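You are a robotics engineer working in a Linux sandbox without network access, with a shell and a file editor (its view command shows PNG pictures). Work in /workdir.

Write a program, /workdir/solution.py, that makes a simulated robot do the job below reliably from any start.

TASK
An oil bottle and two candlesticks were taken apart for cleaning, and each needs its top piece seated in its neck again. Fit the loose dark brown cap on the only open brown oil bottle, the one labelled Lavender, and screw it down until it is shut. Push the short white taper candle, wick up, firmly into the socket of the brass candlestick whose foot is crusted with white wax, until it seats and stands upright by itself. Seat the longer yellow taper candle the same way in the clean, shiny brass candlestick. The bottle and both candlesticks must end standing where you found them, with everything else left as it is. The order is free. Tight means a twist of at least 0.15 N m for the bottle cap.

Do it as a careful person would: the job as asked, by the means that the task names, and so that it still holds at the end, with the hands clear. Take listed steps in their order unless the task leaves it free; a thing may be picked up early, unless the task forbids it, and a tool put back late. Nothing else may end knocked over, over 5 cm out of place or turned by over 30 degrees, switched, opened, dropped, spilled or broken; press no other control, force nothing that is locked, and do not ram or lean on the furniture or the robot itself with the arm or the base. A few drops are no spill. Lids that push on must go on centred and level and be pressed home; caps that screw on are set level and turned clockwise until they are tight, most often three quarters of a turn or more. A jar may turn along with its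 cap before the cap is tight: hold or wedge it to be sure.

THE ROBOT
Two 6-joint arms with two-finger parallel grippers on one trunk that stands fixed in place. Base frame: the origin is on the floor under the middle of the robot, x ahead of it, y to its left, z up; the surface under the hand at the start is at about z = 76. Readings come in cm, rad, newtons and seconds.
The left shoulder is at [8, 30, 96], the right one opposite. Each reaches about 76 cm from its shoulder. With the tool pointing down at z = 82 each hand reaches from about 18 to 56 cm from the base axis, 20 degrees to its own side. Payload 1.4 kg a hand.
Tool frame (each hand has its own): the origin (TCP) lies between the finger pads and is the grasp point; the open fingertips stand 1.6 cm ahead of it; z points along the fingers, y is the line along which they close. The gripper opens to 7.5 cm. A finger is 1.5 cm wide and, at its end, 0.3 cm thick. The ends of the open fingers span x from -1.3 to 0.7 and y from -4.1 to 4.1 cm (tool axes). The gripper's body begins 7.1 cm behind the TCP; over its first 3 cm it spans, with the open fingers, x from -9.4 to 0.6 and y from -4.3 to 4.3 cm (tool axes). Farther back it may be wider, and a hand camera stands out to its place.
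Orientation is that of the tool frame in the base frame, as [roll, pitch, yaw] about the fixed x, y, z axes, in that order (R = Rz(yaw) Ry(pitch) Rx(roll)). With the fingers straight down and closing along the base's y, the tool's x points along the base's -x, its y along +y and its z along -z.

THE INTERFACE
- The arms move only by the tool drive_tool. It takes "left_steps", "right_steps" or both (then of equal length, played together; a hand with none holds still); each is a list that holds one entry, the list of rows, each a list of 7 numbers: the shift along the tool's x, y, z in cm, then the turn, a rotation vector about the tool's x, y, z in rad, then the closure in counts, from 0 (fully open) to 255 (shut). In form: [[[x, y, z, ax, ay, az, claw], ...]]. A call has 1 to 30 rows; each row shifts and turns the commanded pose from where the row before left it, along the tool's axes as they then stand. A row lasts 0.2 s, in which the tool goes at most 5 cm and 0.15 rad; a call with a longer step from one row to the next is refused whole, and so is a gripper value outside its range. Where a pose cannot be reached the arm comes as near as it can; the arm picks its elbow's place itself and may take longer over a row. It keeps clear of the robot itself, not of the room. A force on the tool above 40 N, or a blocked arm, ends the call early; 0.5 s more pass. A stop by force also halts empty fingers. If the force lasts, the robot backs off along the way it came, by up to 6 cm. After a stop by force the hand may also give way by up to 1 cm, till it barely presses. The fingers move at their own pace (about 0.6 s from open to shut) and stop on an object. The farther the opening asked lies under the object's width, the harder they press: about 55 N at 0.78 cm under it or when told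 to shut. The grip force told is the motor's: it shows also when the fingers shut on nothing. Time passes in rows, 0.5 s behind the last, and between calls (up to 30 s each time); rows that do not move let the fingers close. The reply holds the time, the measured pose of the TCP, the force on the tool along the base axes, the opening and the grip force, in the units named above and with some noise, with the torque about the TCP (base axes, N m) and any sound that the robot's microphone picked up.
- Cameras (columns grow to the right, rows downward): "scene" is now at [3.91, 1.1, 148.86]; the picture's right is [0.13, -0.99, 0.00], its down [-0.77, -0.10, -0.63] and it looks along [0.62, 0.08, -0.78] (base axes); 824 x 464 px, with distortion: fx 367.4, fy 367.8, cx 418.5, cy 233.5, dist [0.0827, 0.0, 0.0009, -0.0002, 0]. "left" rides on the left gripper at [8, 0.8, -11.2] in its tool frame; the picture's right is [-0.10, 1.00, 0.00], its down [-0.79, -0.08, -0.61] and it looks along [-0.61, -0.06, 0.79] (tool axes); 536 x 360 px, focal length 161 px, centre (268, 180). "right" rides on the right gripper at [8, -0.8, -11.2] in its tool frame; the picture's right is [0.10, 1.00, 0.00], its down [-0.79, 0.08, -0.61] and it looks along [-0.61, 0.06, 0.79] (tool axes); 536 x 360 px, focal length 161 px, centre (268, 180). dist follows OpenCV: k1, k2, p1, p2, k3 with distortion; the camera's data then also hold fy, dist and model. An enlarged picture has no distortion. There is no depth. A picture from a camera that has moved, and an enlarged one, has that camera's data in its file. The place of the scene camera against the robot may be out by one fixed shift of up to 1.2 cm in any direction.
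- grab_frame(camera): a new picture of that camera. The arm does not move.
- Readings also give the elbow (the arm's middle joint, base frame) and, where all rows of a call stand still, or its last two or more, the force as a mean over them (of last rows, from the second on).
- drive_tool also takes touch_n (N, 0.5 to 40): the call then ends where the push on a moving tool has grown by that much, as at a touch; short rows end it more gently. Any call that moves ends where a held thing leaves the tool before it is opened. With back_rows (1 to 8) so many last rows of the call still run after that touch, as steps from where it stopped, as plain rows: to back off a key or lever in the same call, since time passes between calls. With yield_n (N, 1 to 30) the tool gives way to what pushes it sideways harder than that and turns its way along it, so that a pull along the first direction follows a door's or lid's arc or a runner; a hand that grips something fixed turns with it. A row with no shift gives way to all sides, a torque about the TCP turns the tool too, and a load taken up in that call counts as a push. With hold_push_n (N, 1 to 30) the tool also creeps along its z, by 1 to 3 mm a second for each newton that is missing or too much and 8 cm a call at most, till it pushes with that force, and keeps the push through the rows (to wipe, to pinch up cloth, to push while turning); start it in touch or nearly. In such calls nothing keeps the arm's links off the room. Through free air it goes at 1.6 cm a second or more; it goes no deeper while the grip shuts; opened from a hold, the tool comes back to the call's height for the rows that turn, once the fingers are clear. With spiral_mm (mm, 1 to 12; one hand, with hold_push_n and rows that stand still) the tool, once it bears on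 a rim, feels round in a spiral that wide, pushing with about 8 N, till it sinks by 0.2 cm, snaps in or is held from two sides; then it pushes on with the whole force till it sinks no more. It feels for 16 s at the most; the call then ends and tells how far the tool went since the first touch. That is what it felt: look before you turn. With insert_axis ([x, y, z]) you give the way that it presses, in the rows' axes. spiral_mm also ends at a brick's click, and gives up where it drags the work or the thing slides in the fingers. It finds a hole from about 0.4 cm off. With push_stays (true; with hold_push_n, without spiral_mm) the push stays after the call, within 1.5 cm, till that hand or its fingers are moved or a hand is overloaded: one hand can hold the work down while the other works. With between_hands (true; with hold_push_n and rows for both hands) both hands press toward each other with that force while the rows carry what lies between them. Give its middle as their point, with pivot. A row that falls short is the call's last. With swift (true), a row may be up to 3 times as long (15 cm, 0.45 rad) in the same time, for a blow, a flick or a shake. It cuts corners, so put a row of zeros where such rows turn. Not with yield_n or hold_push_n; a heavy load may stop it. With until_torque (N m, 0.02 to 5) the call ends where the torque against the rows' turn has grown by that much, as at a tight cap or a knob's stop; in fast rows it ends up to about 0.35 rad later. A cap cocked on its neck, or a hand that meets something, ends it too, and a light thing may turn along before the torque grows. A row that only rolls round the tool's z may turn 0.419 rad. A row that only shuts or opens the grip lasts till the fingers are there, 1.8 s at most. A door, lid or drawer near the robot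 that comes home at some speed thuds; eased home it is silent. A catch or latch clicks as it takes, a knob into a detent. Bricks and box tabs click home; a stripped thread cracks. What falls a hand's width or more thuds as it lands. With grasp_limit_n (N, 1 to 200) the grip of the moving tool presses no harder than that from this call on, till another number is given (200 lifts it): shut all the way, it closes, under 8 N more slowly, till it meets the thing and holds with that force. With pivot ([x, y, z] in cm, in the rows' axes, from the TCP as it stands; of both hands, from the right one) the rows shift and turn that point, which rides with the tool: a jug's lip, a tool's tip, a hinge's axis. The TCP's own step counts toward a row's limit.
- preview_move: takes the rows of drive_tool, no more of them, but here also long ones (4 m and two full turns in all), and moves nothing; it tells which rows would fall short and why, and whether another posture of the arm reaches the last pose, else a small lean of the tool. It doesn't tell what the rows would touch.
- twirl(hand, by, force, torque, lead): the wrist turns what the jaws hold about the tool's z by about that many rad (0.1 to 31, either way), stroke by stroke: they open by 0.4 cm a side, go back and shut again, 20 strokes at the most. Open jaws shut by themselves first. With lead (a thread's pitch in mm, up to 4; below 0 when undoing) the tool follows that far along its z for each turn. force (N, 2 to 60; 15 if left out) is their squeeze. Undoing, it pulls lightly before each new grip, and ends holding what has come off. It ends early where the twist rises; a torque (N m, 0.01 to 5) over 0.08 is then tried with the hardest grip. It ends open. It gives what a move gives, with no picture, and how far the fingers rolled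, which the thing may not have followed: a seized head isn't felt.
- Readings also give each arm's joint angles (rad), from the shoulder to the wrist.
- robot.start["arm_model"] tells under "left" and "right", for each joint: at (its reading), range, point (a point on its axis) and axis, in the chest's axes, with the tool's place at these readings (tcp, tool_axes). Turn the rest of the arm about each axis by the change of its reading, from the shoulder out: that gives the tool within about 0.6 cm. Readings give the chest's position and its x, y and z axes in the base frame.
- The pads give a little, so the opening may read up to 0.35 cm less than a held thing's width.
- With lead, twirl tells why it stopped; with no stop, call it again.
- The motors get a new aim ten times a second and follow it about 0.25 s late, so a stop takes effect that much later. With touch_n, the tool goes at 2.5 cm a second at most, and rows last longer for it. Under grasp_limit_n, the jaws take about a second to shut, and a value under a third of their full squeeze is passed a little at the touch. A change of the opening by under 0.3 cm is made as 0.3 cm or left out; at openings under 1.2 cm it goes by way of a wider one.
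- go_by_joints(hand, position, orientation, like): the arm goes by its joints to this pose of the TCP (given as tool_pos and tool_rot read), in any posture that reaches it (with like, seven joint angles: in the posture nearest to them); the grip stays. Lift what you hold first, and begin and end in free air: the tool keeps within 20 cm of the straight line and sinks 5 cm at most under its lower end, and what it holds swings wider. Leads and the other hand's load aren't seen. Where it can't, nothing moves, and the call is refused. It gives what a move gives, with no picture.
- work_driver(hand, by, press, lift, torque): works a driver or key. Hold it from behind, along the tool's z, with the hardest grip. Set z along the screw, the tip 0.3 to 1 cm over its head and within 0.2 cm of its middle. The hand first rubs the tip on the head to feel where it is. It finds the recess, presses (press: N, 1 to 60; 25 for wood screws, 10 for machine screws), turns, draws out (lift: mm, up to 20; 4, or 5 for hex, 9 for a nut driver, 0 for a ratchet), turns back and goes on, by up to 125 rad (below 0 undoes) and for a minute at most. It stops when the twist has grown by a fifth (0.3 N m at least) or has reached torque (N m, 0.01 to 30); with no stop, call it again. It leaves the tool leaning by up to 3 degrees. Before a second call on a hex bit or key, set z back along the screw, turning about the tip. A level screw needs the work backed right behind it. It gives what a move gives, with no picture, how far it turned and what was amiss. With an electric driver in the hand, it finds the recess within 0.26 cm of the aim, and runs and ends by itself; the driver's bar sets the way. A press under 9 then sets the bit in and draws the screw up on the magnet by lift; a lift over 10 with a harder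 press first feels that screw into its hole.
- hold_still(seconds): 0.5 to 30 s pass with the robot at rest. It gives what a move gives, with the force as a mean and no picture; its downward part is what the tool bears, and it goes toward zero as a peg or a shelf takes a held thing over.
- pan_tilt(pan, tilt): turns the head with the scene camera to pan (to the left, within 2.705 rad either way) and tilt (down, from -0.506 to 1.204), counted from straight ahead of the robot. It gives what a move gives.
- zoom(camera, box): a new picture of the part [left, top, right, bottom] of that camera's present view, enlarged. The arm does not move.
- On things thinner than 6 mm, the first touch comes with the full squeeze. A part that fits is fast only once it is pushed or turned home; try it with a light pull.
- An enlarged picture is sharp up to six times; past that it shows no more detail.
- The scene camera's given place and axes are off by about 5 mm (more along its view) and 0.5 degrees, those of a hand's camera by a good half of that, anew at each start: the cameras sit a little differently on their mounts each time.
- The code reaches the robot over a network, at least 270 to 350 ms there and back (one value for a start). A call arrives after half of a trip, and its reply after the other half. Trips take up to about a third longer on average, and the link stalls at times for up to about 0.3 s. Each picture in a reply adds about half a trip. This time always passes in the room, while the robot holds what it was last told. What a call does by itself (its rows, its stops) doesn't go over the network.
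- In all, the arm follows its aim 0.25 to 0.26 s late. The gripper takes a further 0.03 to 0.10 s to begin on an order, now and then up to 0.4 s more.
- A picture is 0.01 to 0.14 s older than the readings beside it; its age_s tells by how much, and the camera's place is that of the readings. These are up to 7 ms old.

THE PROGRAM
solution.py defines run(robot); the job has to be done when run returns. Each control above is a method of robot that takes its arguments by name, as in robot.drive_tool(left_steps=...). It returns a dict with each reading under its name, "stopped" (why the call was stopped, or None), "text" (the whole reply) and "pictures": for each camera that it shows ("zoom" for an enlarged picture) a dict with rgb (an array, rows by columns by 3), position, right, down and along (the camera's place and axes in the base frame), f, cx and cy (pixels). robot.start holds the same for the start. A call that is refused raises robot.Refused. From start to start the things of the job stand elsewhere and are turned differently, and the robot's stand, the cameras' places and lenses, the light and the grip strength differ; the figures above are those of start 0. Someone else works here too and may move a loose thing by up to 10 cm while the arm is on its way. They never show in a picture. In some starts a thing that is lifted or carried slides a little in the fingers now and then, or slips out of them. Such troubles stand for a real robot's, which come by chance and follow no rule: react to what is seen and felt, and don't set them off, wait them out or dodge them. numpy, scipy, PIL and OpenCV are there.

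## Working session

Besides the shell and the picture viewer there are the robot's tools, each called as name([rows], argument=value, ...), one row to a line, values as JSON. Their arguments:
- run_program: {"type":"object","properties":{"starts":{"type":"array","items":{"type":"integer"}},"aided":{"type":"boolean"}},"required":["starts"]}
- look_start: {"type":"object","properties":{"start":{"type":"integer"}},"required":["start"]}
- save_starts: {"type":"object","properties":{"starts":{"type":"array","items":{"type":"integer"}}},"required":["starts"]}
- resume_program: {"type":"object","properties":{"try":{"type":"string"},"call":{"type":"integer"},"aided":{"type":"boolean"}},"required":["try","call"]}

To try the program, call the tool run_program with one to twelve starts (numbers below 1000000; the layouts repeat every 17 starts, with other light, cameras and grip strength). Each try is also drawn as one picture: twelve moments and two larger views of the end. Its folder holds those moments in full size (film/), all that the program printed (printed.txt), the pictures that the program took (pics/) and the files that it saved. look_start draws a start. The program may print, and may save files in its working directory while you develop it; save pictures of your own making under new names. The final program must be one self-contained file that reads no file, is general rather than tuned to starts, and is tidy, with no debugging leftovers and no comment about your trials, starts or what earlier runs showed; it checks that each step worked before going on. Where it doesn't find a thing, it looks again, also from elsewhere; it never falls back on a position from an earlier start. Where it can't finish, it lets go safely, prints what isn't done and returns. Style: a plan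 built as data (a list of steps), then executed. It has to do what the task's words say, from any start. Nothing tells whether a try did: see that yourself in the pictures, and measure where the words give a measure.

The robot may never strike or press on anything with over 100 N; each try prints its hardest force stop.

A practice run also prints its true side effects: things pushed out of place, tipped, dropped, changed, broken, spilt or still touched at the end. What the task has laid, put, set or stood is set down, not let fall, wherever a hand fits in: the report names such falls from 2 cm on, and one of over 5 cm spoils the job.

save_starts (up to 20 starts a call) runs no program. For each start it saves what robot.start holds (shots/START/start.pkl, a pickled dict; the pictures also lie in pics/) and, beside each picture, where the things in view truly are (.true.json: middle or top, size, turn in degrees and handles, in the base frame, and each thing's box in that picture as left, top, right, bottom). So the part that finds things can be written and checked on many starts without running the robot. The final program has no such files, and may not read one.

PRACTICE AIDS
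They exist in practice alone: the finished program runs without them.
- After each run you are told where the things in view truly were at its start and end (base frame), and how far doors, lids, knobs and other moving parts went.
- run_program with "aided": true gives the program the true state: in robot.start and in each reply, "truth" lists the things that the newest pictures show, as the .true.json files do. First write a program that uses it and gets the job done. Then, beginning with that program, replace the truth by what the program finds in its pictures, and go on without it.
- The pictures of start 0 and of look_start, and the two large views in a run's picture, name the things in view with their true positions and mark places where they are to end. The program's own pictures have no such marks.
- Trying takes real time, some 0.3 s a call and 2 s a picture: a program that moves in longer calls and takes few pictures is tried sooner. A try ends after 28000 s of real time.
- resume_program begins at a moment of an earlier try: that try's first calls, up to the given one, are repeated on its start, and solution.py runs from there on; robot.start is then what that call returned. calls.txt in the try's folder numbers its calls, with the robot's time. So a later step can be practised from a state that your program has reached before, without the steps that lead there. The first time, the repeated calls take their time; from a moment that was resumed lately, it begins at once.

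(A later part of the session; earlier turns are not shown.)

```bash
cd /workdir && cat p3_job.py
```

```text
# ---------------------------------------------------------------- room to move

FINGER_BALLS = np.array([(0, 1.3, 0.3), (0, 0, 0.5), (-1.4, 0, 0.4), (0, -2, 0.7), (-1.6, -2, 0.7),
                         (-3.1, -2, 0.7), (-0.4, -4.4, 1.1), (-2.8, -4.4, 1.1), (-5.1, -4.4, 1.1),
                         (-0.6, -6.3, 1.2), (-4.4, -6.3, 1.2), (-8.3, -6.3, 1.2)])  # x, z, radius
HAND_BALLS = np.array([(x, y, -8.8, 1.9) for x in (-7.8, -4.4, -1) for y in (-3.2, 0, 3.2)]
                      + [(-4.4, 0, -12.5, 3.5), (4, 0, -11.5, 1.2), (8, 0, -11.2, 2.0)])


def arm_balls(arm, q, opening, load=()):
    """Spheres around the fingers, hand, forearm and load at these joint angles."""
    elbow, end, wrist, R = arm.chain(q)
    x, z, r = FINGER_BALLS.T
    balls = np.vstack([np.c_[x, sign * (opening / 2 + r), z, r] for sign in (-1, 1)]
                      + [HAND_BALLS, *load])
    balls[:, :3] = wrist + (TCP_FROM_WRIST + balls[:, :3]) @ R.T
    links = np.vstack([wrist, np.linspace(end, elbow, 6)])
    return np.vstack([balls, np.c_[links, np.full(len(links), 4.2)]])


def gap(balls, others):
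    """The least distance between two sets of spheres."""
    apart = np.linalg.norm(balls[:, None, :3] - others[:, :3], axis=-1)
    return (apart - balls[:, None, 3] - others[:, 3]).min()


def swung(start, end):
    """The shortest rotation that takes one direction to another."""
    normal = np.cross(start, end)
    return turned(normal * np.arctan2(np.linalg.norm(normal), start @ end)
                  / (np.linalg.norm(normal) + 1e-12))


def placing(thing, height, point, axis, spin=None):
    """The holder's pose that puts the thing's point at this height there, along that axis."""
    arm = thing.holder
    R = arm.R if spin is None else spin
    R = swung(R @ thing.where[1], axis) @ R
    return point - R @ (thing.where[0] + height * thing.where[1]), R


# ---------------------------------------------------------------- the job

NECK_GRIP, BODY_GRIP, CAP_GRIP, CANDLE_GRIP = 7.9, 1.5, 2.1, 4.7  # above each thing's foot
CAP_LOOSE, CAP_SHUT = 6.8, 6.4  # the cap's rim above the bottle's foot
SOCKET_DEPTH = 2.2
TIGHT = 0.3  # N m
RETRIES = 5

Step = namedtuple("Step", "what action done")


class Job:
    """What is known of the things, and the steps that act on them."""

    def __init__(self, robot):
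        self.body = Body(robot)
        self.eyes = Eyes(self.body)
        self.arms = self.body.left, self.body.right
        self.bottle, self.cap = Thing("oil bottle", BOTTLE), Thing("cap", CAP)
        self.white = Thing("white candle", taper(8.5, "white"))
        self.yellow = Thing("yellow candle", taper(13, "yellow"))
        self.waxy = Thing("waxy candlestick", CANDLESTICK)
        self.shiny = Thing("shiny candlestick", CANDLESTICK)
        self.things = [self.bottle, self.cap, self.white, self.yellow, self.waxy, self.shiny]
        self.capper = self.keeper = self.bottle_place = None
        self.table_reaches = np.inf
        self.fitted, self.tight = set(), False

    # ------------------------------------------------------------ moving about

    def other(self, arm):
        return self.arms[arm is self.arms[0]]

    def load(self, arm):
        """Spheres around what the arm holds, in its tool's axes."""
        balls = [thing.balls() for thing in self.things if thing.holder is arm]
        return [np.c_[(b[:, :3] - arm.p) @ arm.R, b[:, 3]] for b in balls]

    def obstacles(self, arm, but=None):
        other = self.other(arm)
        return np.vstack([arm_balls(other, other.q, other.opening)]
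                         + [thing.balls() for thing in self.things
                            if thing.where and thing.holder is not arm and thing is not but])

    @staticmethod
    def room(arm, q, obstacles, opening, load=()):
        balls = arm_balls(arm, q, opening, load)
        bulky = balls[balls[:, 3] > 0.6]
        return min(gap(balls, obstacles), (bulky[:, 2] - bulky[:, 3]).min() - TABLE + 0.5)

    def travel(self, arm, p, R, speed=14.0):
        """Swings the arm to a pose by the first way that keeps clear of everything."""
        goal = arm.joints(p, R)
        if arm.leeway(goal) < 0:
            raise Trouble(f"the {arm.side} arm does not reach {np.round(p, 1)}")
        obstacles, load = self.obstacles(arm), self.load(arm)

        def room(path):
            return min(self.room(arm, q, obstacles, arm.opening, load) for q in path)

        def aside(p, R, up, back):
            q = arm.joints(p + up * UP - back * unit(at_height(p - arm.base, 0)), R)
            return np.clip(q, JOINT_LOW + 0.1, JOINT_HIGH - 0.1)

        ways = [[]]
        for up, back in ((4, 0), (3, 7), (9, 0), (9, 9), (16, 4), (16, 14)):
            first, last = aside(arm.p, arm.R, up, back), aside(p, R, up, back)
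            ways += [[first], [last], [first, last]]
        wanted, paths = min(2.5, room([arm.q, goal])) - 0.3, []
        for way in ways:
            stops = [arm.q, *way, goal]
            paths.append([q for a, b in zip(stops, stops[1:]) for q in arm.swing_path(a, b, speed)])
            if room(paths[-1]) >= wanted:
                break
        path = max(paths, key=room)
        if room(path) < min(wanted, 0.3):
            raise Trouble(f"the {arm.side} arm has no clear way to {np.round(p, 1)}")
        arm.follow(path)

    def park(self, arm):
        """Takes an empty hand out to its side, out of the head's view of the things."""
        heading = rad(50) * arm.sign
        p = at_height(arm.base + 32 * level(heading), TABLE + 22)
        if np.linalg.norm(arm.p - p) > 3:
            self.travel(arm, p, attitude(heading, rad(70)), 20)

    def let_go(self, arm, opening, back=6.0):
        for thing in self.things:
            if thing.holder is arm:
                thing.pass_to(None)
        arm.fingers(opening)
        arm.line(arm.p - back * arm.R[:, 2], arm.R, speed=6)

    def grip_cost(self, arm, p, R, opening, obstacles):
        """What speaks against a grip: joints near their limits, and things in the way."""
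        qs = [arm.joints(at, R) for at in (p, p - 6 * R[:, 2], p + 3 * UP)]
        leeway = min(map(arm.leeway, qs))
        if leeway < 0.1:
            return np.inf
        room = min(self.room(arm, q, obstacles, opening) for q in qs)
        return 20 * max(0, 0.25 - leeway) + 5 * max(0, 1.5 - room) + (50 if room < 0 else 0)

    def upright_grip(self, arm, thing, height, steepest, opening):
        """The best attitude for taking a standing thing from above."""
        p, obstacles = thing.at(height), self.obstacles(arm, but=thing)
        options = [((steepest - pitch) / 10 + abs(turn) / 15,
                    attitude(heading_of(p - arm.base) + rad(turn), rad(pitch)))
                   for pitch in range(steepest, 29, -5) for turn in (0, -15, 15, -30, 30, -50, 50)]
        cost, R = min(((cost + self.grip_cost(arm, p, R, opening, obstacles), R)
                       for cost, R in options), key=lambda option: option[0])
        if cost > 50:
            raise Trouble(f"there is no way to take the {thing.name}")
        return R

    def take(self, arm, thing, grip, opening, force, width, standoff=6.0, others=()):
        """Closes in on a thing by sight and grips it; grip() gives the pose for where it is."""
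        arm.fingers(opening)
        p, R = grip()
        self.travel(arm, p - standoff * R[:, 2], R)
        self.eyes.look(arm, thing, doubt(1.3, 4), others)
        p, R = grip()
        arm.follow(arm.line_path(arm.q, p - 0.6 * standoff * R[:, 2], R)
                   + arm.line_path(arm.joints(p - 0.6 * standoff * R[:, 2], R), p, R, 5))
        self.eyes.look(arm, thing, doubt(0.4, 3), others)
        p, R = grip()
        if np.linalg.norm(p - arm.p) > 0.15:
            arm.line(p, R, speed=3)
        self.shut_on(arm, thing, force, width)

    @staticmethod
    def shut_on(arm, thing, force, width):
        if abs(arm.fingers(0, force) - width) > 0.45:
            raise Trouble(f"the fingers shut to {arm.opening:.1f} cm, not on the {thing.name}")
        thing.pass_to(arm)

    @staticmethod
    def still_held(thing):
        if thing.holder.opening < 1:
            raise Trouble(f"the {thing.name} has slipped from the fingers")

    # ------------------------------------------------------------ finding

    def survey(self):
        """Finds all that is loose on the table; what is missed is sought from other angles."""
        for arm in self.arms:
            if not self.load(arm):
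                self.park(arm)
        missing = [thing for thing in self.things if not thing.holder and thing not in self.fitted]
        for pan, tilt in ((0, 0.98), (0.3, 0.9), (-0.3, 1.1)):
            self.eyes.turn_head(pan, tilt)
            overview = self.eyes.overview()
            found = {}
            if self.waxy in missing:
                sticks = self.eyes.find_standing(overview, CANDLESTICK, 2)
                if len(sticks) == 2:
                    found[self.shiny], found[self.waxy] = sorted(sticks, key=lambda s: waxiness(*s))
            for thing in missing:
                if thing in (self.bottle, self.cap):
                    found.update(zip([thing], self.eyes.find_standing(overview, thing.shape)))
                elif thing in (self.white, self.yellow):
                    found.update(zip([thing], self.eyes.find_lying(overview, thing.shape)))
            for thing, (foot, axis, _) in found.items():
                thing.place(foot, axis)
                self.table_reaches = min(self.table_reaches, foot[0], thing.at(thing.shape.height)[0])
            missing = [thing for thing in missing if thing not in found]
            if not missing:
                return
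        for thing in missing:
            thing.where = None

    @staticmethod
    def need(*things):
        for thing in things:
            if not thing.where:
                raise Trouble(f"the {thing.name} was not found")

    # ------------------------------------------------------------ fitting one thing to another

    def hook(self, piece, base, lean, moves, margin):
        """Brings a held piece over the base's mouth, leaning, and works it in.

        moves: (forward, up, share of the lean, rows) for the piece's foot, from the mouth.
        The low edge catches first, centres the piece as it slides, and then it is set straight.
        """
        arm, spin = piece.holder, piece.holder.aim()[1]
        across = spin[:, 1]

        def pose(forward, up, share):
            ahead = unit(np.cross(across, base.axis))
            foot = base.at(base.shape.height) + forward * ahead + up * base.axis
            return placing(piece, 0, foot, turned(share * lean * across) @ base.axis, spin)

        start = np.array(moves[0][:3], float)
        arm.line(*pose(start[0], 2.5, 1))
        for look in range(4):
            self.still_held(piece)
            mouth = base.at(base.shape.height)
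            picture = self.eyes.picture(arm, [mouth - 5 * base.axis, piece.at(min(
                piece.shape.height, 5))], margin)
            self.eyes.find(picture, piece, doubt(0.3 if look else 0.5, 3 if look else 6))
            self.eyes.find(picture, base, doubt(0.3 if look else 1.2, 3), [piece])
            p, R = pose(*start)
            miss = piece.at(0) - (p + R @ piece.where[0])
            if look and abs(miss @ across) < 0.12 and np.linalg.norm(miss) < 0.3:
                break
            arm.line(p, R, speed=3)
        path = []
        for *end, rows in moves[1:]:
            path += [arm.joints(*pose(*key)) for key in np.linspace(start, end, rows + 1)[1:]]
            start = end
        return path

    # ------------------------------------------------------------ the bottle

    def holding_point(self):
        """Where the bottle is held in the air, within easy reach of both hands."""
        return np.array([35.4, 16.4 * self.capper.sign, TABLE + 12.5])

    def over_bottle(self, R):
        """That attitude, turned to the heading at which the two hands clear each other."""
        return turned((rad(-27) * self.capper.sign - heading_of(R[:, 1]) + np.pi / 2) * UP) @ R

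    def lift_bottle(self):
        bottle = self.bottle
        self.need(bottle, self.cap)
        if not self.capper:
            self.capper = min(self.arms, key=lambda arm: max(
                np.linalg.norm(bottle.at(0) - arm.base), np.linalg.norm(self.cap.at(0) - arm.base) + 12))
            self.keeper = self.other(self.capper)
        arm = self.capper
        R = self.upright_grip(arm, bottle, NECK_GRIP, 65, 5.5)
        self.take(arm, bottle, lambda: (bottle.at(NECK_GRIP), swung(UP, bottle.axis) @ R),
                  5.5, 40, 1.85)
        self.bottle_place = self.bottle_place or (bottle.at(0), bottle.axis, arm.R)
        arm.line(arm.p + 3 * UP, speed=5)

    def hand_over(self):
        bottle, arm, keeper = self.bottle, self.capper, self.keeper
        R = self.over_bottle(self.bottle_place[2])
        self.travel(arm, *placing(bottle, BODY_GRIP, self.holding_point(), UP, R), speed=10)
        self.still_held(bottle)
        R = attitude(rad(60) * arm.sign, rad(3))
        self.take(keeper, bottle,
                  lambda: (bottle.at(BODY_GRIP) - 0.5 * R[:, 2], swung(UP, bottle.axis) @ R),
                  7.5, 200, 3.3, standoff=7)
        self.let_go(arm, 4.5)

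    def lift_cap(self):
        cap, arm, keeper = self.cap, self.capper, self.keeper
        R = attitude(rad(20) * arm.sign, rad(3))
        aside = np.array([38, -20 * arm.sign, TABLE + 21])
        self.travel(keeper, *placing(self.bottle, BODY_GRIP, aside, UP, R), speed=10)
        self.need(cap)
        R = self.upright_grip(arm, cap, CAP_GRIP, 75, 5)
        self.take(arm, cap, lambda: (cap.at(CAP_GRIP), swung(UP, cap.axis) @ R), 5, 25, 2.6)
        arm.line(arm.p + 4 * UP, speed=5)

    def fit_cap(self):
        cap, bottle, arm, keeper = self.cap, self.bottle, self.capper, self.keeper
        hold, R = self.holding_point(), self.over_bottle(arm.R)
        above = hold + (BOTTLE.height - BODY_GRIP + 3.5) * UP
        if np.linalg.norm(bottle.at(BODY_GRIP) - hold) > 3:
            self.travel(arm, *placing(cap, 0, above + [-2, 7 * arm.sign, 0], UP, R))
            self.travel(keeper, *placing(bottle, BODY_GRIP, hold, UP,
                                         attitude(rad(60) * arm.sign, rad(3))), speed=10)
        self.travel(arm, *placing(cap, 0, above, UP, R), speed=8)
        moves = [(-0.5, 0.9, 1, 0), (-0.5, -0.3, 1, 4), (0.7, -0.4, 1, 5), (0.7, -0.8, -0.2, 7),
                 (0, -1.0, 0, 3), (0, -1.5, 0, 3)]
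        for _ in range(4):
            path, height = self.hook(cap, bottle, rad(-14), moves, 1.5), keeper.p[2]
            arm.follow(path, free=False)
            if height - keeper.p[2] < 0.85:
                break
            arm.line(arm.p + 3 * UP, speed=4)
        else:
            raise Trouble("the cap does not go onto the neck")
        cap.pass_to(keeper)
        self.fitted.add(cap)
        arm.fingers(4.4)
        if self.cap_height(arm) > CAP_LOOSE + 0.6:
            raise Trouble("the cap is not down on the neck")

    def cap_height(self, arm):
        """Looks at the capped bottle and tells how high the cap's rim is above its foot."""
        cap, bottle = self.cap, self.bottle
        picture = self.eyes.picture(arm, [bottle.at(2), bottle.at(9.3)], 2.2)
        cap.place(bottle.at(CAP_LOOSE), bottle.axis)
        self.eyes.find(picture, cap, doubt(0.5, 4))
        self.eyes.find(picture, bottle, doubt(0.5, 3), [cap])
        return (cap.at(0) - bottle.at(0)) @ bottle.axis

    def screw_cap(self):
        cap, bottle, arm = self.cap, self.bottle, self.capper
        first = rad(70) if arm.sign > 0 else rad(118)

        def posture(heading, press):
            R = swung(UP, bottle.axis) @ attitude(heading, rad(76))
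            return arm.joints(cap.at(CAP_GRIP) - press * bottle.axis, R)

        def arc(start, end, press):
            rows = int(abs(end - start) / 0.14) + 2
            return [posture(heading, press) for heading in np.linspace(start, end, rows)[1:]]

        for _ in range(8):
            heading = wrapped(heading_of(arm.R[:, 1]) - np.pi / 2)
            arm.follow(arm.swing_path(arm.q, posture(heading, 0)) + arc(heading, first, 0))
            height = self.cap_height(arm)
            arm.line(*arm.pose(posture(first, 0)), speed=3)
            if abs(arm.fingers(0, 20) - 2.6) > 0.45:
                raise Trouble("the fingers have missed the cap")
            arm.follow([posture(first, 0.3), posture(first, 0.5)], free=False)
            arm.twist(arc(first, first - rad(188), 0.5), TIGHT)
            twist = arm.torque @ bottle.axis
            arm.fingers(4.4)
            if twist > 0.8 * TIGHT and self.cap_height(arm) < CAP_SHUT + 0.2:
                self.tight = True
                return
        raise Trouble("the cap does not get tight")

    def take_back(self):
        bottle, cap, arm, keeper = self.bottle, self.cap, self.capper, self.keeper
        R = self.over_bottle(self.bottle_place[2])
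        R = attitude(heading_of(R[:, 1]) - np.pi / 2, np.arcsin(-R[2, 2]))
        heading = wrapped(heading_of(arm.R[:, 1]) - np.pi / 2)
        arm.line(arm.p + 4 * bottle.axis)
        arm.follow([arm.joints(arm.p, attitude(h, rad(76))) for h in
                    np.linspace(heading, heading_of(R[:, 1]) - np.pi / 2, 14)])
        self.take(arm, cap, lambda: (cap.at(CAP_GRIP - 0.4), swung(UP, bottle.axis) @ R),
                  5.5, 200, 2.6, standoff=4)
        self.cap_height(arm)
        bottle.pass_to(arm)
        self.let_go(keeper, 7.5, back=8)
        self.park(keeper)

    def put_back(self):
        bottle, arm = self.bottle, self.capper
        foot, axis, R = self.bottle_place
        self.travel(arm, *placing(bottle, 0, foot + 2.5 * UP, axis, R), speed=10)
        self.still_held(bottle)
        self.cap_height(arm)
        arm.line(*placing(bottle, 0, foot - 0.3 * UP, axis, R), speed=3, free=False)
        self.let_go(arm, 5.5)
        self.cap_height(arm)
        self.fitted.add(bottle)

    # ------------------------------------------------------------ the candles

    def arm_for(self, candle, stick):
        self.need(candle, stick)
        return candle.holder or min(self.arms, key=lambda arm: sum(
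            np.linalg.norm(thing.middle - arm.base) for thing in (candle, stick)))

    @staticmethod
    def raising_grip(foot, axis):
        """The grip on a lying candle from which the wrist can stand it wick up."""
        return foot + CANDLE_GRIP * axis + 0.75 * UP, attitude(heading_of(axis), rad(110))

    def lies_ready(self, candle, stick):
        if candle.holder or candle in self.fitted:
            return True
        arm = self.arm_for(candle, stick)
        return self.grip_cost(arm, *self.raising_grip(candle.at(0), candle.axis), 5,
                              self.obstacles(arm, but=candle)) < 6

    def best_lie(self, arm, candle):
        """A grip on the candle and a free place where it can be laid ready for raising."""
        obstacles, half = self.obstacles(arm, but=candle), candle.shape.height / 2
        wick = heading_of(candle.axis)
        grips = [((90 - pitch) / 10 + abs(along) + self.grip_cost(
                      arm, candle.at(half + along) + 0.75 * UP,
                      attitude(wick + flip, rad(pitch)), 4.5, obstacles), along, flip, rad(pitch))
                 for pitch in (90, 80, 70, 60, 50) for flip in (0, np.pi) for along in (0, -2, 2)]
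        places = []
        for x, y, heading in product((4, 7, 10), (0, -5, 5, -10, 10), (85, -85, 70, -70, 100, -100)):
            middle = np.array([self.table_reaches + x, candle.middle[1] + y, candle.middle[2]])
            axis = level(rad(heading))
            body = np.array([np.r_[middle + h * axis, 1.1] for h in np.linspace(-half, half, 9)])
            cost = self.grip_cost(arm, *self.raising_grip(middle - half * axis, axis), 5, obstacles)
            cost += 3 * max(0, 3.5 - gap(body, obstacles)) + abs(x - 7) / 6 + abs(y) / 5
            places.append((cost + abs(abs(heading) - 85) / 30, middle, axis))
        options = []
        for (cost, along, flip, pitch), (more, middle, axis) in product(
                sorted(grips)[:8], sorted(places, key=lambda place: place[0])[:16]):
            p, R = middle + along * axis + 0.75 * UP, attitude(heading_of(axis) + flip, pitch)
            options.append((cost + more + self.grip_cost(arm, p, R, 4.5, obstacles),
                            along, flip, pitch, p, R))
        cost, *best = min(options, key=lambda option: option[0])
        if cost > 50:
            raise Trouble(f"there is no way to turn the {candle.name}")
        return best

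    def turn_candle(self, candle, stick):
        arm = self.arm_for(candle, stick)
        self.park(self.other(arm))
        along, flip, pitch, p, R = self.best_lie(arm, candle)
        height = candle.shape.height / 2 + along
        self.take(arm, candle, lambda: (candle.at(height) + 0.75 * UP,
                                        attitude(heading_of(candle.axis) + flip, pitch)),
                  4.5, 200, 1.95)
        p = at_height(p, arm.p[2])
        arm.line(arm.p + 2.5 * UP)
        self.travel(arm, p + 2.5 * UP, R, speed=10)
        self.still_held(candle)
        arm.line(p - 0.1 * UP, speed=4, free=False)
        self.let_go(arm, 4.5)

    def lift_candle(self, candle, stick):
        arm = self.arm_for(candle, stick)
        self.take(arm, candle, lambda: self.raising_grip(candle.at(0), candle.axis), 5, 200, 1.95)
        arm.line(arm.p + 4 * UP)

    def seat_candle(self, candle, stick):
        arm = self.arm_for(candle, stick)
        heading = heading_of(stick.at(0) - arm.base)
        above = stick.at(CANDLESTICK.height + 3.5)
        R = attitude(heading, rad(20))
        self.travel(arm, *placing(candle, 0, above - 4 * level(heading), UP, R), speed=12)
        moves = [(-0.4, 0.9, 1, 0), (-0.4, -0.45, 1, 5), (0.3, -0.55, 1, 4), (0.25, -0.9, 0, 6),
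                 (0, -1.3, 0, 3)]
        for _ in range(4):
            arm.follow(self.hook(candle, stick, rad(12), moves, 1.5), free=False)
            if arm.p[2] - arm.aim()[0][2] < 0.6:
                break
            arm.line(arm.p + 2 * UP, speed=4)
        else:
            raise Trouble(f"the {candle.name} does not go into its socket")
        floor = stick.at(CANDLESTICK.height - SOCKET_DEPTH)
        arm.line(*placing(candle, 0, floor - 0.2 * UP, stick.axis), speed=2, free=False)
        arm.press(-10 * stick.axis, candle.at(0))
        self.let_go(arm, 5.5, back=7)
        self.fitted.add(candle)

    # ------------------------------------------------------------ the plan

    def plan(self):
        """The job's parts, each with its steps; a step that is done already is passed over."""
        bottle, cap, fitted = self.bottle, self.cap, self.fitted
        parts = [("capping the oil bottle", [
            Step("lift the bottle", self.lift_bottle, lambda: bottle.holder or self.tight),
            Step("hand it over", self.hand_over,
                 lambda: bottle.holder is self.keeper or self.tight),
            Step("lift the cap", self.lift_cap, lambda: cap.holder or cap in fitted),
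            Step("fit the cap", self.fit_cap, lambda: cap in fitted),
            Step("screw it tight", self.screw_cap, lambda: self.tight),
            Step("take the bottle back", self.take_back, lambda: bottle.holder is not self.keeper),
            Step("put it back", self.put_back, lambda: bottle in fitted)])]
        for candle, stick in ((self.white, self.waxy), (self.yellow, self.shiny)):
            parts.append((f"seating the {candle.name}", [
                Step("lay it ready", partial(self.turn_candle, candle, stick),
                     partial(self.lies_ready, candle, stick)),
                Step("lift it", partial(self.lift_candle, candle, stick),
                     lambda candle=candle: candle.holder or candle in fitted),
                Step("seat it", partial(self.seat_candle, candle, stick),
                     lambda candle=candle: candle in fitted)]))
        return parts

    def recover(self):
        """Frees hands that hold nothing, and finds the things anew."""
        for arm in self.arms:
            held = [thing for thing in self.things if thing.holder is arm]
            if held and arm.opening > 1:
                continue
            for thing in held:
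                thing.holder = thing.where = None
            if arm.p[2] < TABLE + 20 or arm.opening < 4:
                self.let_go(arm, max(arm.opening, 5))
        self.survey()

    def carry_out(self, name, steps):
        for _ in range(RETRIES):
            try:
                for step in steps:
                    if not step.done():
                        print(f"{name}: {step.what}")
                        step.action()
                return True
            except Trouble as trouble:
                print(f"{name}: {trouble}")
                self.recover()
        return False


def run(robot):
    job = Job(robot)
    job.survey()
    undone = [name for name, steps in job.plan() if not job.carry_out(name, steps)]
    for arm in job.arms:
        job.park(arm)
    print("Not done: " + ", ".join(undone) if undone else "All done.")
```

```bash
cd /workdir && cat log.py build.sh show.sh; cat dry.py
```

```text
# ======== development logging (not part of the final program)
import pickle,time,traceback,json
np.set_printoptions(precision=2,suppress=True,linewidth=190)
TRUE={'oil bottle':'lavender oil bottle','cap':'bottle cap','white candle':'white taper candle','yellow candle':'yellow taper candle','waxy candlestick':'waxy candlestick','shiny candlestick':'brass candlestick'}
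G=dict(n=0,truth={},pic=0,recs=[],job=None)
_call=Body.call
def call(self,control,**a):
    r=_call(self,control,**a);G['n']+=1;G['pic']+=len(r.get('pictures',{}))
    for t in r.get('truth',[]):
        if 'centre' in t and (t['name']!='bottle cap' or t['centre'][0]<76):G['truth'][t['name']]=t
    ex=[l for l in r['text'].split('\n') if l and not l.startswith(('left','right','chest','head','time'))] if control=='drive_tool' else []
    if r.get('stopped') or ex:print('   !',G['n'],r.get('stopped'),ex)
    if control=='zoom':G['raw']=r['pictures']['zoom']
    return r
Body.call=call
def tr(name):
    t=G['truth'].get(TRUE[name]);return '' if not t else '%s y%d t%d'%(t['centre'],t['yaw'],t['tilt'])
_loc=Picture.locate
def locate(self,shape,foot,axis,d,others=()):
    t=time.time();s,f,a=_loc(self,shape,foot,axis,d,others)
    th=[x for x in G['job'].things if x.shape is shape];th=min(th,key=lambda x:np.linalg.norm(x.at(0)-foot) if x.where else 99)
    m=f+a*shape.height/2;T=G['truth'].get(TRUE[th.name])
    print('   #%d %-13s %.2f mid %s moved %s lean %s turned %.1f | true %s'%(G['n'],th.name[:13],s,m,m-foot-axis*shape.height/2,np.degrees(a[:2]) if a[2]>.7 else np.degrees([heading_of(a),a[2]]),np.degrees(np.linalg.norm(np.cross(a,axis))),tr(th.name)))
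    G['recs'].append(dict(n=G['n'],name=th.name,step=G.get('step'),eye=self.eye,f=self.f,foot=foot,axis=axis,doubt=d,others=[(o.name,o.at(0),o.axis) for o in others],out=(s,f,a),true=T))
    return s,f,a
Picture.locate=locate
def wrap(cls,name,post):
    f=getattr(cls,name)
    def g(self,*a,**k):
        r=f(self,*a,**k);post(self,r,*a,**k);return r
    setattr(cls,name,g)
wrap(Arm,'fingers',lambda A,r,o,force=200:o==0 and print('   grip',A.side,A.p,r))
wrap(Arm,'twist',lambda A,r,*a:print('   twist',A.p,'torque',A.torque,'heading',round(np.degrees(wrapped(heading_of(A.R[:,1])-np.pi/2))),A.opening,tr('cap'),tr('oil bottle')))
wrap(Arm,'press',lambda A,r,*a:print('   pressed',A.p,tr('white candle' if A.sign>0 else 'yellow candle'),tr('waxy candlestick' if A.sign>0 else 'shiny candlestick')))
wrap(Arm,'follow',lambda A,r,path,free=True:free or print('   contact',A.side,A.p,'off',A.p-A.aim()[0],'other',G['job'].other(A).p,*[tr(n) for n in (('cap','oil bottle') if G['job'].bottle.holder else ('white candle','waxy candlestick') if A.sign>0 else ('yellow candle','shiny candlestick'))]))
wrap(Job,'cap_height',lambda J,r,arm:print('   cap height %.2f'%r))
for nm in 'survey lift_bottle hand_over lift_cap fit_cap screw_cap take_back put_back turn_candle lift_candle seat_candle recover'.split():
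    def mk(nm,f):
        def g(self,*a):
            G['job']=self;G['step']=nm;print('--',nm,'call',G['n'],'t',self.body.reply['time_s'])
            r=self.body.robot;self.body.robot=None
            self.body.robot=r
            return f(self,*a)
        return g
    setattr(Job,nm,mk(nm,getattr(Job,nm)))
_run=run
def run(robot):
    try:_run(robot)
    except Exception:traceback.print_exc(file=__import__('sys').stdout)
    pickle.dump(G['recs'],open('recs.pkl','wb'));print('calls',G['n'],'pics',G['pic']);print(' '*2000)
#!/bin/bash
cd /workdir
if [ "$1" = final ]; then cat p1_motion.py p2_vision.py p3_job.py > solution.py; else cat p1_motion.py p2_vision.py p3_job.py log.py > solution.py; fi
python3 -m py_compile solution.py
#!/bin/bash
# show.sh run [from-pattern] : log without the survey lines
awk '/^-- /{s=($2=="survey")} !(s && /^   #/) && !/^(capping|seating).*: (lift|hand|fit|screw|take|put|lay|seat)/' /workdir/runs/$1/printed.txt | sed -n "/${2:-.}/,\$p" | cut -c1-185 | grep -v '^ *$' | head -${3:-70}
# kinematic dry run of the plan: python3 dry.py [moved] 
import sys,json,pickle,time,traceback,io,contextlib
exec(''.join(open(f'/workdir/{f}').read() for f in ('p1_motion.py','p2_vision.py','p3_job.py')))
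np.set_printoptions(precision=1,suppress=True,linewidth=190)
TRUE={'oil bottle':'lavender oil bottle','cap':'bottle cap','white candle':'white taper candle','yellow candle':'yellow taper candle','waxy candlestick':'waxy candlestick','shiny candlestick':'brass candlestick'}
class Fake:
    class Refused(Exception):pass
    def __init__(s,k):
        s.start=pickle.load(open(f'shots/{k}/start.pkl','rb'));s.r={k:v for k,v in s.start.items() if k!='pictures'};s.r['stopped']=None;s.rows=0;s.calls=0;s.tw=0;s.minroom=(9,'')
    def drive_tool(s,**a):
        s.calls+=1;J=s.job
        for arm in J.arms:
            side=arm.side
            if side+'_steps' not in a:continue
            p=np.array(s.r[side+'_tool_pos']);R=Rotation.from_euler('xyz',s.r[side+'_tool_rot']).as_matrix()
            ob=J.obstacles(arm);ld=J.load(arm)
            for row in a[side+'_steps'][0]:
                p=p+R@row[:3];R=R@turned(row[3:6]);s.rows+=1
                q=arm.joints(p,R)
                if arm.leeway(q)<.01:print('LIMIT',side,s.step,q)
            w=7.5*(1-row[6]/255)
            if w<.1:
                th=min((t for t in J.things if t.where),key=lambda t:np.linalg.norm(t.balls()[:,:3]-p,axis=1).min());h=(p-th.at(0))@th.axis
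                w=2*float(th.shape.radius(min(h,th.shape.height-.3)))-.05
                if J.cap in J.fitted and side==J.capper.side and J.bottle not in J.fitted:w=2.6
            s.r[side+'_tool_pos']=p;s.r[side+'_tool_rot']=Rotation.from_matrix(R).as_euler('xyz');s.r[side+'_gripper_width']=w
            if 'until_torque' in a:s.tw+=1;s.r[side+'_torque']=[0,0,.4*(s.tw>2)]
        return dict(s.r)
Arm.lead=lambda s:np.zeros(6)
Eyes.picture=lambda *a:None;Eyes.find=lambda *a:None
def trial(k,moved=None):
    F=Fake(k);J=Job(F);F.job=J;T={}
    base=json.load(open(f'shots/{k}/pics/000_scene.true.json'))['things'];T={t['name']:t for t in base if t['name']!='bottle cap' or t['centre'][0]<70}
    sh=np.array(T['bottle cap']['centre'])-[39,13,77.1]
    C={'white candle':[40.7,30,77]+sh,'yellow candle':[38.5,-21,77]+sh,'waxy candlestick':[56,22,83.9]+sh,'shiny candlestick':[56,-13,83.9]+sh,'cap':T['bottle cap']['centre'],'oil bottle':T['lavender oil bottle']['centre']}
    for t in J.things:
        ax=np.array([-1.,0,0]) if t.name.endswith('candle') else UP;t.place(np.array(C[t.name])-ax*t.shape.height/2,ax)
    J.table_reaches=32+sh[0];note=''
    if moved is not None:
        rng=np.random.default_rng(moved);t=J.things[rng.integers(4)];f,a=t.at(0),t.axis;m=t.middle
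        while True:
            m2=m+rng.uniform(5,10)*level(rng.uniform(0,7));a2=turned([0,0,rng.uniform(-.6,.6) if moved%3 else rng.uniform(-3,3)])@a;t.place(m2-a2*t.shape.height/2,a2)
            if min(gap(t.balls(),o.balls()) for o in J.things if o is not t)>.3 and m2[0]>29+sh[0]:break
        note=f'{t.name} -> {m2} {np.degrees(heading_of(a2)):.0f}'
    def survey():
        for arm in J.arms:
            if not J.load(arm):J.park(arm)
    J.survey=survey
    J.cap_height=lambda arm:(J.cap.place(J.bottle.at(6.4),J.bottle.axis),6.4)[1]
    t0=time.time();F.step='survey';survey();out=[]
    for name,steps in J.plan():
        try:
            for st in steps:
                F.step=st.what
                if not st.done():st.action()
        except Trouble as e:out.append(f'{name}/{st.what}: {e}');break
    if not out:
        for arm in J.arms:J.park(arm)
    print(k,note,'calls',F.calls,'rows',F.rows,'%.1fs'%(time.time()-t0),out or 'ok',flush=True)
if __name__=='__main__':
    if len(sys.argv)>1:
        for m in range(int(sys.argv[1]),int(sys.argv[2])):trial(m%17,m)
    else:
        for k in range(17):trial(k)
```

```bash
cd /workdir && ./show.sh 022_start7 . 75; cat v.py; ls runs/022_start7 runs/022_start7/pics | head -30
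```

```text
-- survey call 0 t 0.0
-- lift_bottle call 11 t 7.3
   #14 oil bottle    0.79 mid [59.89  7.51 80.44] moved [-0.46 -1.15  0.44] lean [0.16 1.44] turned 1.4 | true [60.1, 8.3, 80.0] y-8 t0
   #16 oil bottle    0.76 mid [59.9   7.45 80.28] moved [ 0.01 -0.07 -0.16] lean [-0.04  1.6 ] turned 0.3 | true [60.1, 8.3, 80.0] y-8 t0
   grip left [60.09  7.83 84.53] 1.82
-- hand_over call 19 t 39.4
   #24 oil bottle    0.66 mid [33.85 17.57 92.84] moved [-1.31  1.15  2.07] lean [-1.75 -3.58] turned 4.0 | true [35.3, 17.1, 90.9] y-14 t2
   #26 oil bottle    0.73 mid [33.76 17.8  92.72] moved [-0.09  0.23 -0.11] lean [-2.04 -4.51] turned 1.0 | true [35.3, 17.1, 90.9] y-14 t2
   grip right [33.74 17.57 90.22] 3.28
-- lift_cap call 30 t 63.8
   #34 cap           0.88 mid [49.29 12.41 76.94] moved [-0.16 -1.   -0.16] lean [-0.05  0.27] turned 0.3 | true [49.0, 13.0, 77.1] y-90 t0
   #36 cap           0.87 mid [49.09 12.18 77.02] moved [-0.2  -0.23  0.08] lean [-0.01  1.05] turned 0.8 | true [49.0, 13.0, 77.1] y-90 t0
   grip left [49.1  12.34 77.83] 2.59
-- fit_cap call 39 t 83.1
   #44 cap           0.70 mid [34.63 16.68 98.02] moved [-0.24 -0.13  0.15] lean [-11.68   7.94] turned 0.8 | true [34.5, 17.2, 97.9] y-97 t13
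   #44 oil bottle    0.47 mid [36.73 14.98 88.93] moved [ 1.26 -1.38 -1.43] lean [3.75 5.33] turned 5.1 | true [36.8, 15.5, 88.6] y-15 t6
   #46 cap           0.71 mid [36.31 15.98 94.62] moved [ 0.02 -0.02 -0.01] lean [-8.25 11.32] turned 0.2 | true [36.2, 16.5, 94.5] y-97 t13
   #46 oil bottle    0.57 mid [36.72 14.98 88.88] moved [-0.   -0.   -0.04] lean [4.05 5.69] turned 0.5 | true [36.8, 15.5, 88.6] y-15 t6
   contact left [37.53 15.55 93.39] off [ 0.29 -0.15  0.33] other [35.35 15.62 87.04] [37.3, 15.8, 92.8] y-96 t6 [36.8, 15.3, 87.7] y-15 t7
   #50 cap           0.72 mid [36.69 16.06 95.93] moved [ 0.03  0.02 -0.02] lean [-8.24 12.18] turned 0.4 | true [36.6, 16.6, 95.8] y-97 t14
   #50 oil bottle    0.59 mid [36.93 14.73 88.22] moved [ 0.17 -0.13 -0.11] lean [4.91 6.27] turned 0.4 | true [36.8, 15.4, 88.0] y-15 t6
   #52 cap           0.73 mid [36.71 15.78 94.12] moved [-0.03 -0.01  0.02] lean [-7.62 12.67] turned 0.5 | true [36.7, 16.5, 94.0] y-96 t14
   #52 oil bottle    0.65 mid [36.76 14.65 88.23] moved [-0.17 -0.09  0.  ] lean [4.64 6.57] turned 0.4 | true [36.8, 15.4, 88.1] y-15 t6
   #54 cap           0.69 mid [36.58 15.72 94.17] moved [-0.    0.02  0.01] lean [-8.15 12.5 ] turned 0.2 | true [36.5, 16.3, 94.0] y-97 t14
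   #54 oil bottle    0.60 mid [36.77 14.73 88.33] moved [0.   0.06 0.09] lean [4.66 6.5 ] turned 0.1 | true [36.8, 15.4, 88.1] y-15 t6
   contact left [37.64 15.41 92.96] off [ 0.31 -0.07  0.49] other [35.56 15.44 86.67] [37.4, 15.7, 92.4] y-96 t7 [37.1, 15.1, 87.3] y-16 t8
   #57 cap           0.26 mid [37.25 15.17 92.42] moved [0.03 0.15 0.39] lean [5.16 7.63] turned 1.3 | true [37.1, 16.0, 92.5] y-100 t28
capping the oil bottle: the cap is not seen where it was
-- recover call 57 t 121.4
-- survey call 59 t 125.7
-- screw_cap call 84 t 157.4
   #86 cap           0.23 mid [36.66 16.11 93.09] moved [-0.43  0.87  0.86] lean [6.54 6.67] turned 2.2 | true [36.9, 16.3, 92.7] y-98 t27
capping the oil bottle: the cap is not seen where it was
-- recover call 86 t 171.0
-- survey call 88 t 175.1
-- screw_cap call 113 t 210.6
   #115 cap           0.25 mid [36.61 16.1  93.23] moved [-0.45  0.79  0.93] lean [6.34 6.14] turned 2.0 | true [36.8, 16.4, 92.8] y-96 t27
capping the oil bottle: the cap is not seen where it was
-- recover call 115 t 224.8
-- survey call 117 t 228.8
-- screw_cap call 142 t 268.6
   #144 cap           0.22 mid [37.15 16.23 92.84] moved [0.14 0.87 0.48] lean [2.75 6.11] turned 1.5 | true [36.7, 16.4, 92.9] y-94 t26
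capping the oil bottle: the cap is not seen where it was
-- recover call 144 t 284.7
-- survey call 146 t 288.9
-- screw_cap call 171 t 328.9
   #173 cap           0.25 mid [37.09 16.24 93.02] moved [0.1  0.86 0.61] lean [3.5  7.13] turned 1.5 | true [36.7, 16.4, 92.9] y-94 t25
capping the oil bottle: the cap is not seen where it was
-- recover call 173 t 345.0
-- survey call 175 t 349.2
-- turn_candle call 200 t 390.1
   ! 202 None ['heard: thud, thud']
   #204 white candle  0.71 mid [50.93 29.45 76.91] moved [-0.16 -0.88 -0.14] lean [-178.    -0.6] turned 2.0 | true [50.7, 30.0, 77.0] y-90 t91
   #206 white candle  0.72 mid [50.91 29.42 76.81] moved [-0.02 -0.03 -0.1 ] lean [-177.84   -1.06] turned 0.5 | true [50.7, 30.0, 77.0] y-90 t91
   grip left [50.97 29.44 77.59] 1.84
   contact left [49.22 30.24 77.58] off [-0.05 -0.09  0.09] other [ 26.56 -54.39  97.78] [36.6, 16.4, 92.9] y-94 t25 [28.9, -55.4, 97.7] y-136 t70
-- lift_candle call 213 t 432.6
   #217 white candle  0.65 mid [48.74 30.77 76.91] moved [-0.47  0.46  0.11] lean [83.46 -2.34] turned 1.7 | true [48.5, 30.6, 77.0] y172 t91
   #219 white candle  0.72 mid [48.8  30.56 76.89] moved [ 0.06 -0.21 -0.02] lean [83.03 -2.98] turned 0.8 | true [48.5, 30.6, 77.0] y172 t91
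   grip left [48.78 31.08 77.77] 1.81
-- seat_candle call 222 t 451.5
   #225 white candle  0.41 mid [66.94 22.08 97.81] moved [ 0.02 -0.28 -0.12] lean [11.64 -1.01] turned 1.0 | true [66.8, 22.5, 97.7] y35 t11
   #225 waxy candlest 0.80 mid [66.15 21.   84.36] moved [-0.18 -1.32  0.46] lean [0.25 2.2 ] turned 2.3 | true [66.0, 22.0, 83.9] y-90 t0
   #227 white candle  0.43 mid [66.65 21.35 97.23] moved [-0.02 -0.01 -0.14] lean [11.83  0.66] turned 0.3 | true [66.5, 22.1, 97.0] y35 t12
   #227 waxy candlest 0.77 mid [66.19 20.71 84.43] moved [ 0.03 -0.28  0.06] lean [0.15 2.24] turned 0.1 | true [66.0, 22.0, 83.9] y-90 t0
   #229 white candle  0.42 mid [66.69 21.08 97.46] moved [ 0.09 -0.06  0.36] lean [12.59  0.72] turned 0.1 | true [66.5, 21.8, 97.1] y35 t12
   #229 waxy candlest 0.76 mid [66.18 20.78 84.32] moved [-0.01  0.07 -0.1 ] lean [0.09 2.04] turned 0.2 | true [66.0, 22.0, 83.9] y-90 t0
   #231 white candle  0.45 mid [66.6  21.4  96.87] moved [ 0.01  0.03 -0.03] lean [12.28  0.35] turned 0.3 | true [66.3, 21.8, 96.4] y35 t12
   #231 waxy candlest 0.65 mid [66.26 21.01 84.38] moved [0.08 0.23 0.06] lean [0.36 2.55] turned 0.6 | true [66.0, 22.0, 83.9] y-90 t0
   contact left [65.32 21.89 95.71] off [-0.06 -0.14  0.11] other [ 26.57 -54.46  97.96] [36.6, 16.4, 92.9] y-94 t25 [28.9, -55.5, 97.9] y-136 t70
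   contact left [65.35 21.88 94.63] off [-0.03 -0.11  0.13] other [ 26.56 -54.47  97.95] [36.6, 16.4, 92.9] y-94 t25 [28.9, -55.5, 97.9] y-136 t70
   pressed [65.35 21.85 94.69] [66.1, 22.0, 93.9] y35 t0 [66.1, 22.0, 83.9] y-90 t0
seating the yellow candle: the yellow candle was not found
-- recover call 237 t 482.9
-- survey call 237 t 482.9
# offline helpers for the vision
import json,time,glob,os,sys
exec(open('/workdir/p1_motion.py').read()+open('/workdir/p2_vision.py').read())
np.set_printoptions(precision=2,suppress=True,linewidth=190)
def load(path):
    d=json.load(open(path.replace('.png','.json')));d['rgb']=cv2.imread(path)[...,::-1];P=Picture(d);P.raw=d['rgb'];P.path=path;return P
def draw(P,items,k=2,im=None):
    if im is None:im=cv2.resize(P.raw[...,::-1].copy(),None,fx=k,fy=k,interpolation=cv2.INTER_CUBIC)
    for shape,foot,axis,col in items:
        _,px,n=P.edges(shape,np.array(foot,float),np.array(axis,float),.15)
        for u in px:cv2.circle(im,tuple(np.rint(((u+.5)*k-.5)*8).astype(int).tolist()),8,col,-1,cv2.LINE_AA,3)
    return im
def sheet(ims,cols,path,w=None):
    w=w or ims[0].shape[1];ims=[cv2.resize(i,(w,int(i.shape[0]*w/i.shape[1])),interpolation=cv2.INTER_AREA) for i in ims];h=max(i.shape[0] for i in ims)
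    S=np.zeros((h*((len(ims)+cols-1)//cols),w*cols,3),np.uint8)
    for k,i in enumerate(ims):S[k//cols*h:k//cols*h+i.shape[0],k%cols*w:k%cols*w+w]=i
    cv2.imwrite(path,S)
def label(im,t):cv2.putText(im,t,(8,26),0,.8,(0,255,255),2);return im
def tight(P,sh,f,a,others=()):
    _,px,n=P.edges(sh,f,a,.15,others);o,c=P.offsets(px,n,3);return np.mean(c*(np.exp(-o**2/2/.8**2)+.5*np.exp(-o**2/2/2.5**2)))/1.5
def calibrate(make,par,views,steps,doubt=np.array([1,1,1,.06,.06,.06])):
    """views: list of [P,foot0,axis0]"""
    sh=make(**par);poses=[P.locate(sh,f,a,doubt)[1:] for P,f,a in views]
    def ev(par):
        sh=make(**par);new=[P.fit(sh,po,(f,a),doubt)[1:] for (P,f,a),po in zip(views,poses)]
        return np.mean([tight(v[0],sh,*po) for v,po in zip(views,new)]),new
    best,poses=ev(par)
    for k in (1,.5,.25):
        for name,st in steps.items():
            for sg in (1,-1):
                moved=False
                while True:
                    p2=dict(par);p2[name]=round(par[name]+sg*k*st,3);s,new=ev(p2)
                    if s<=best:break
                    best,poses,par,moved=s,new,p2,True
                if moved:break
        print(round(best,3),par,flush=True)
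    return par,poses
runs/022_start7:
calls.txt
film
film.png
pics
printed.txt
recs.pkl
solution.py

runs/022_start7/pics:
000_left.json
000_left.png
000_right.json
000_right.png
000_scene.json
000_scene.png
005_scene.json
005_scene.png
006_zoom.json
006_zoom.png
007_zoom.json
007_zoom.png
008_zoom.json
008_zoom.png
009_zoom.json
009_zoom.png
010_zoom.json
010_zoom.png
012_zoom.json
012_zoom.png
```

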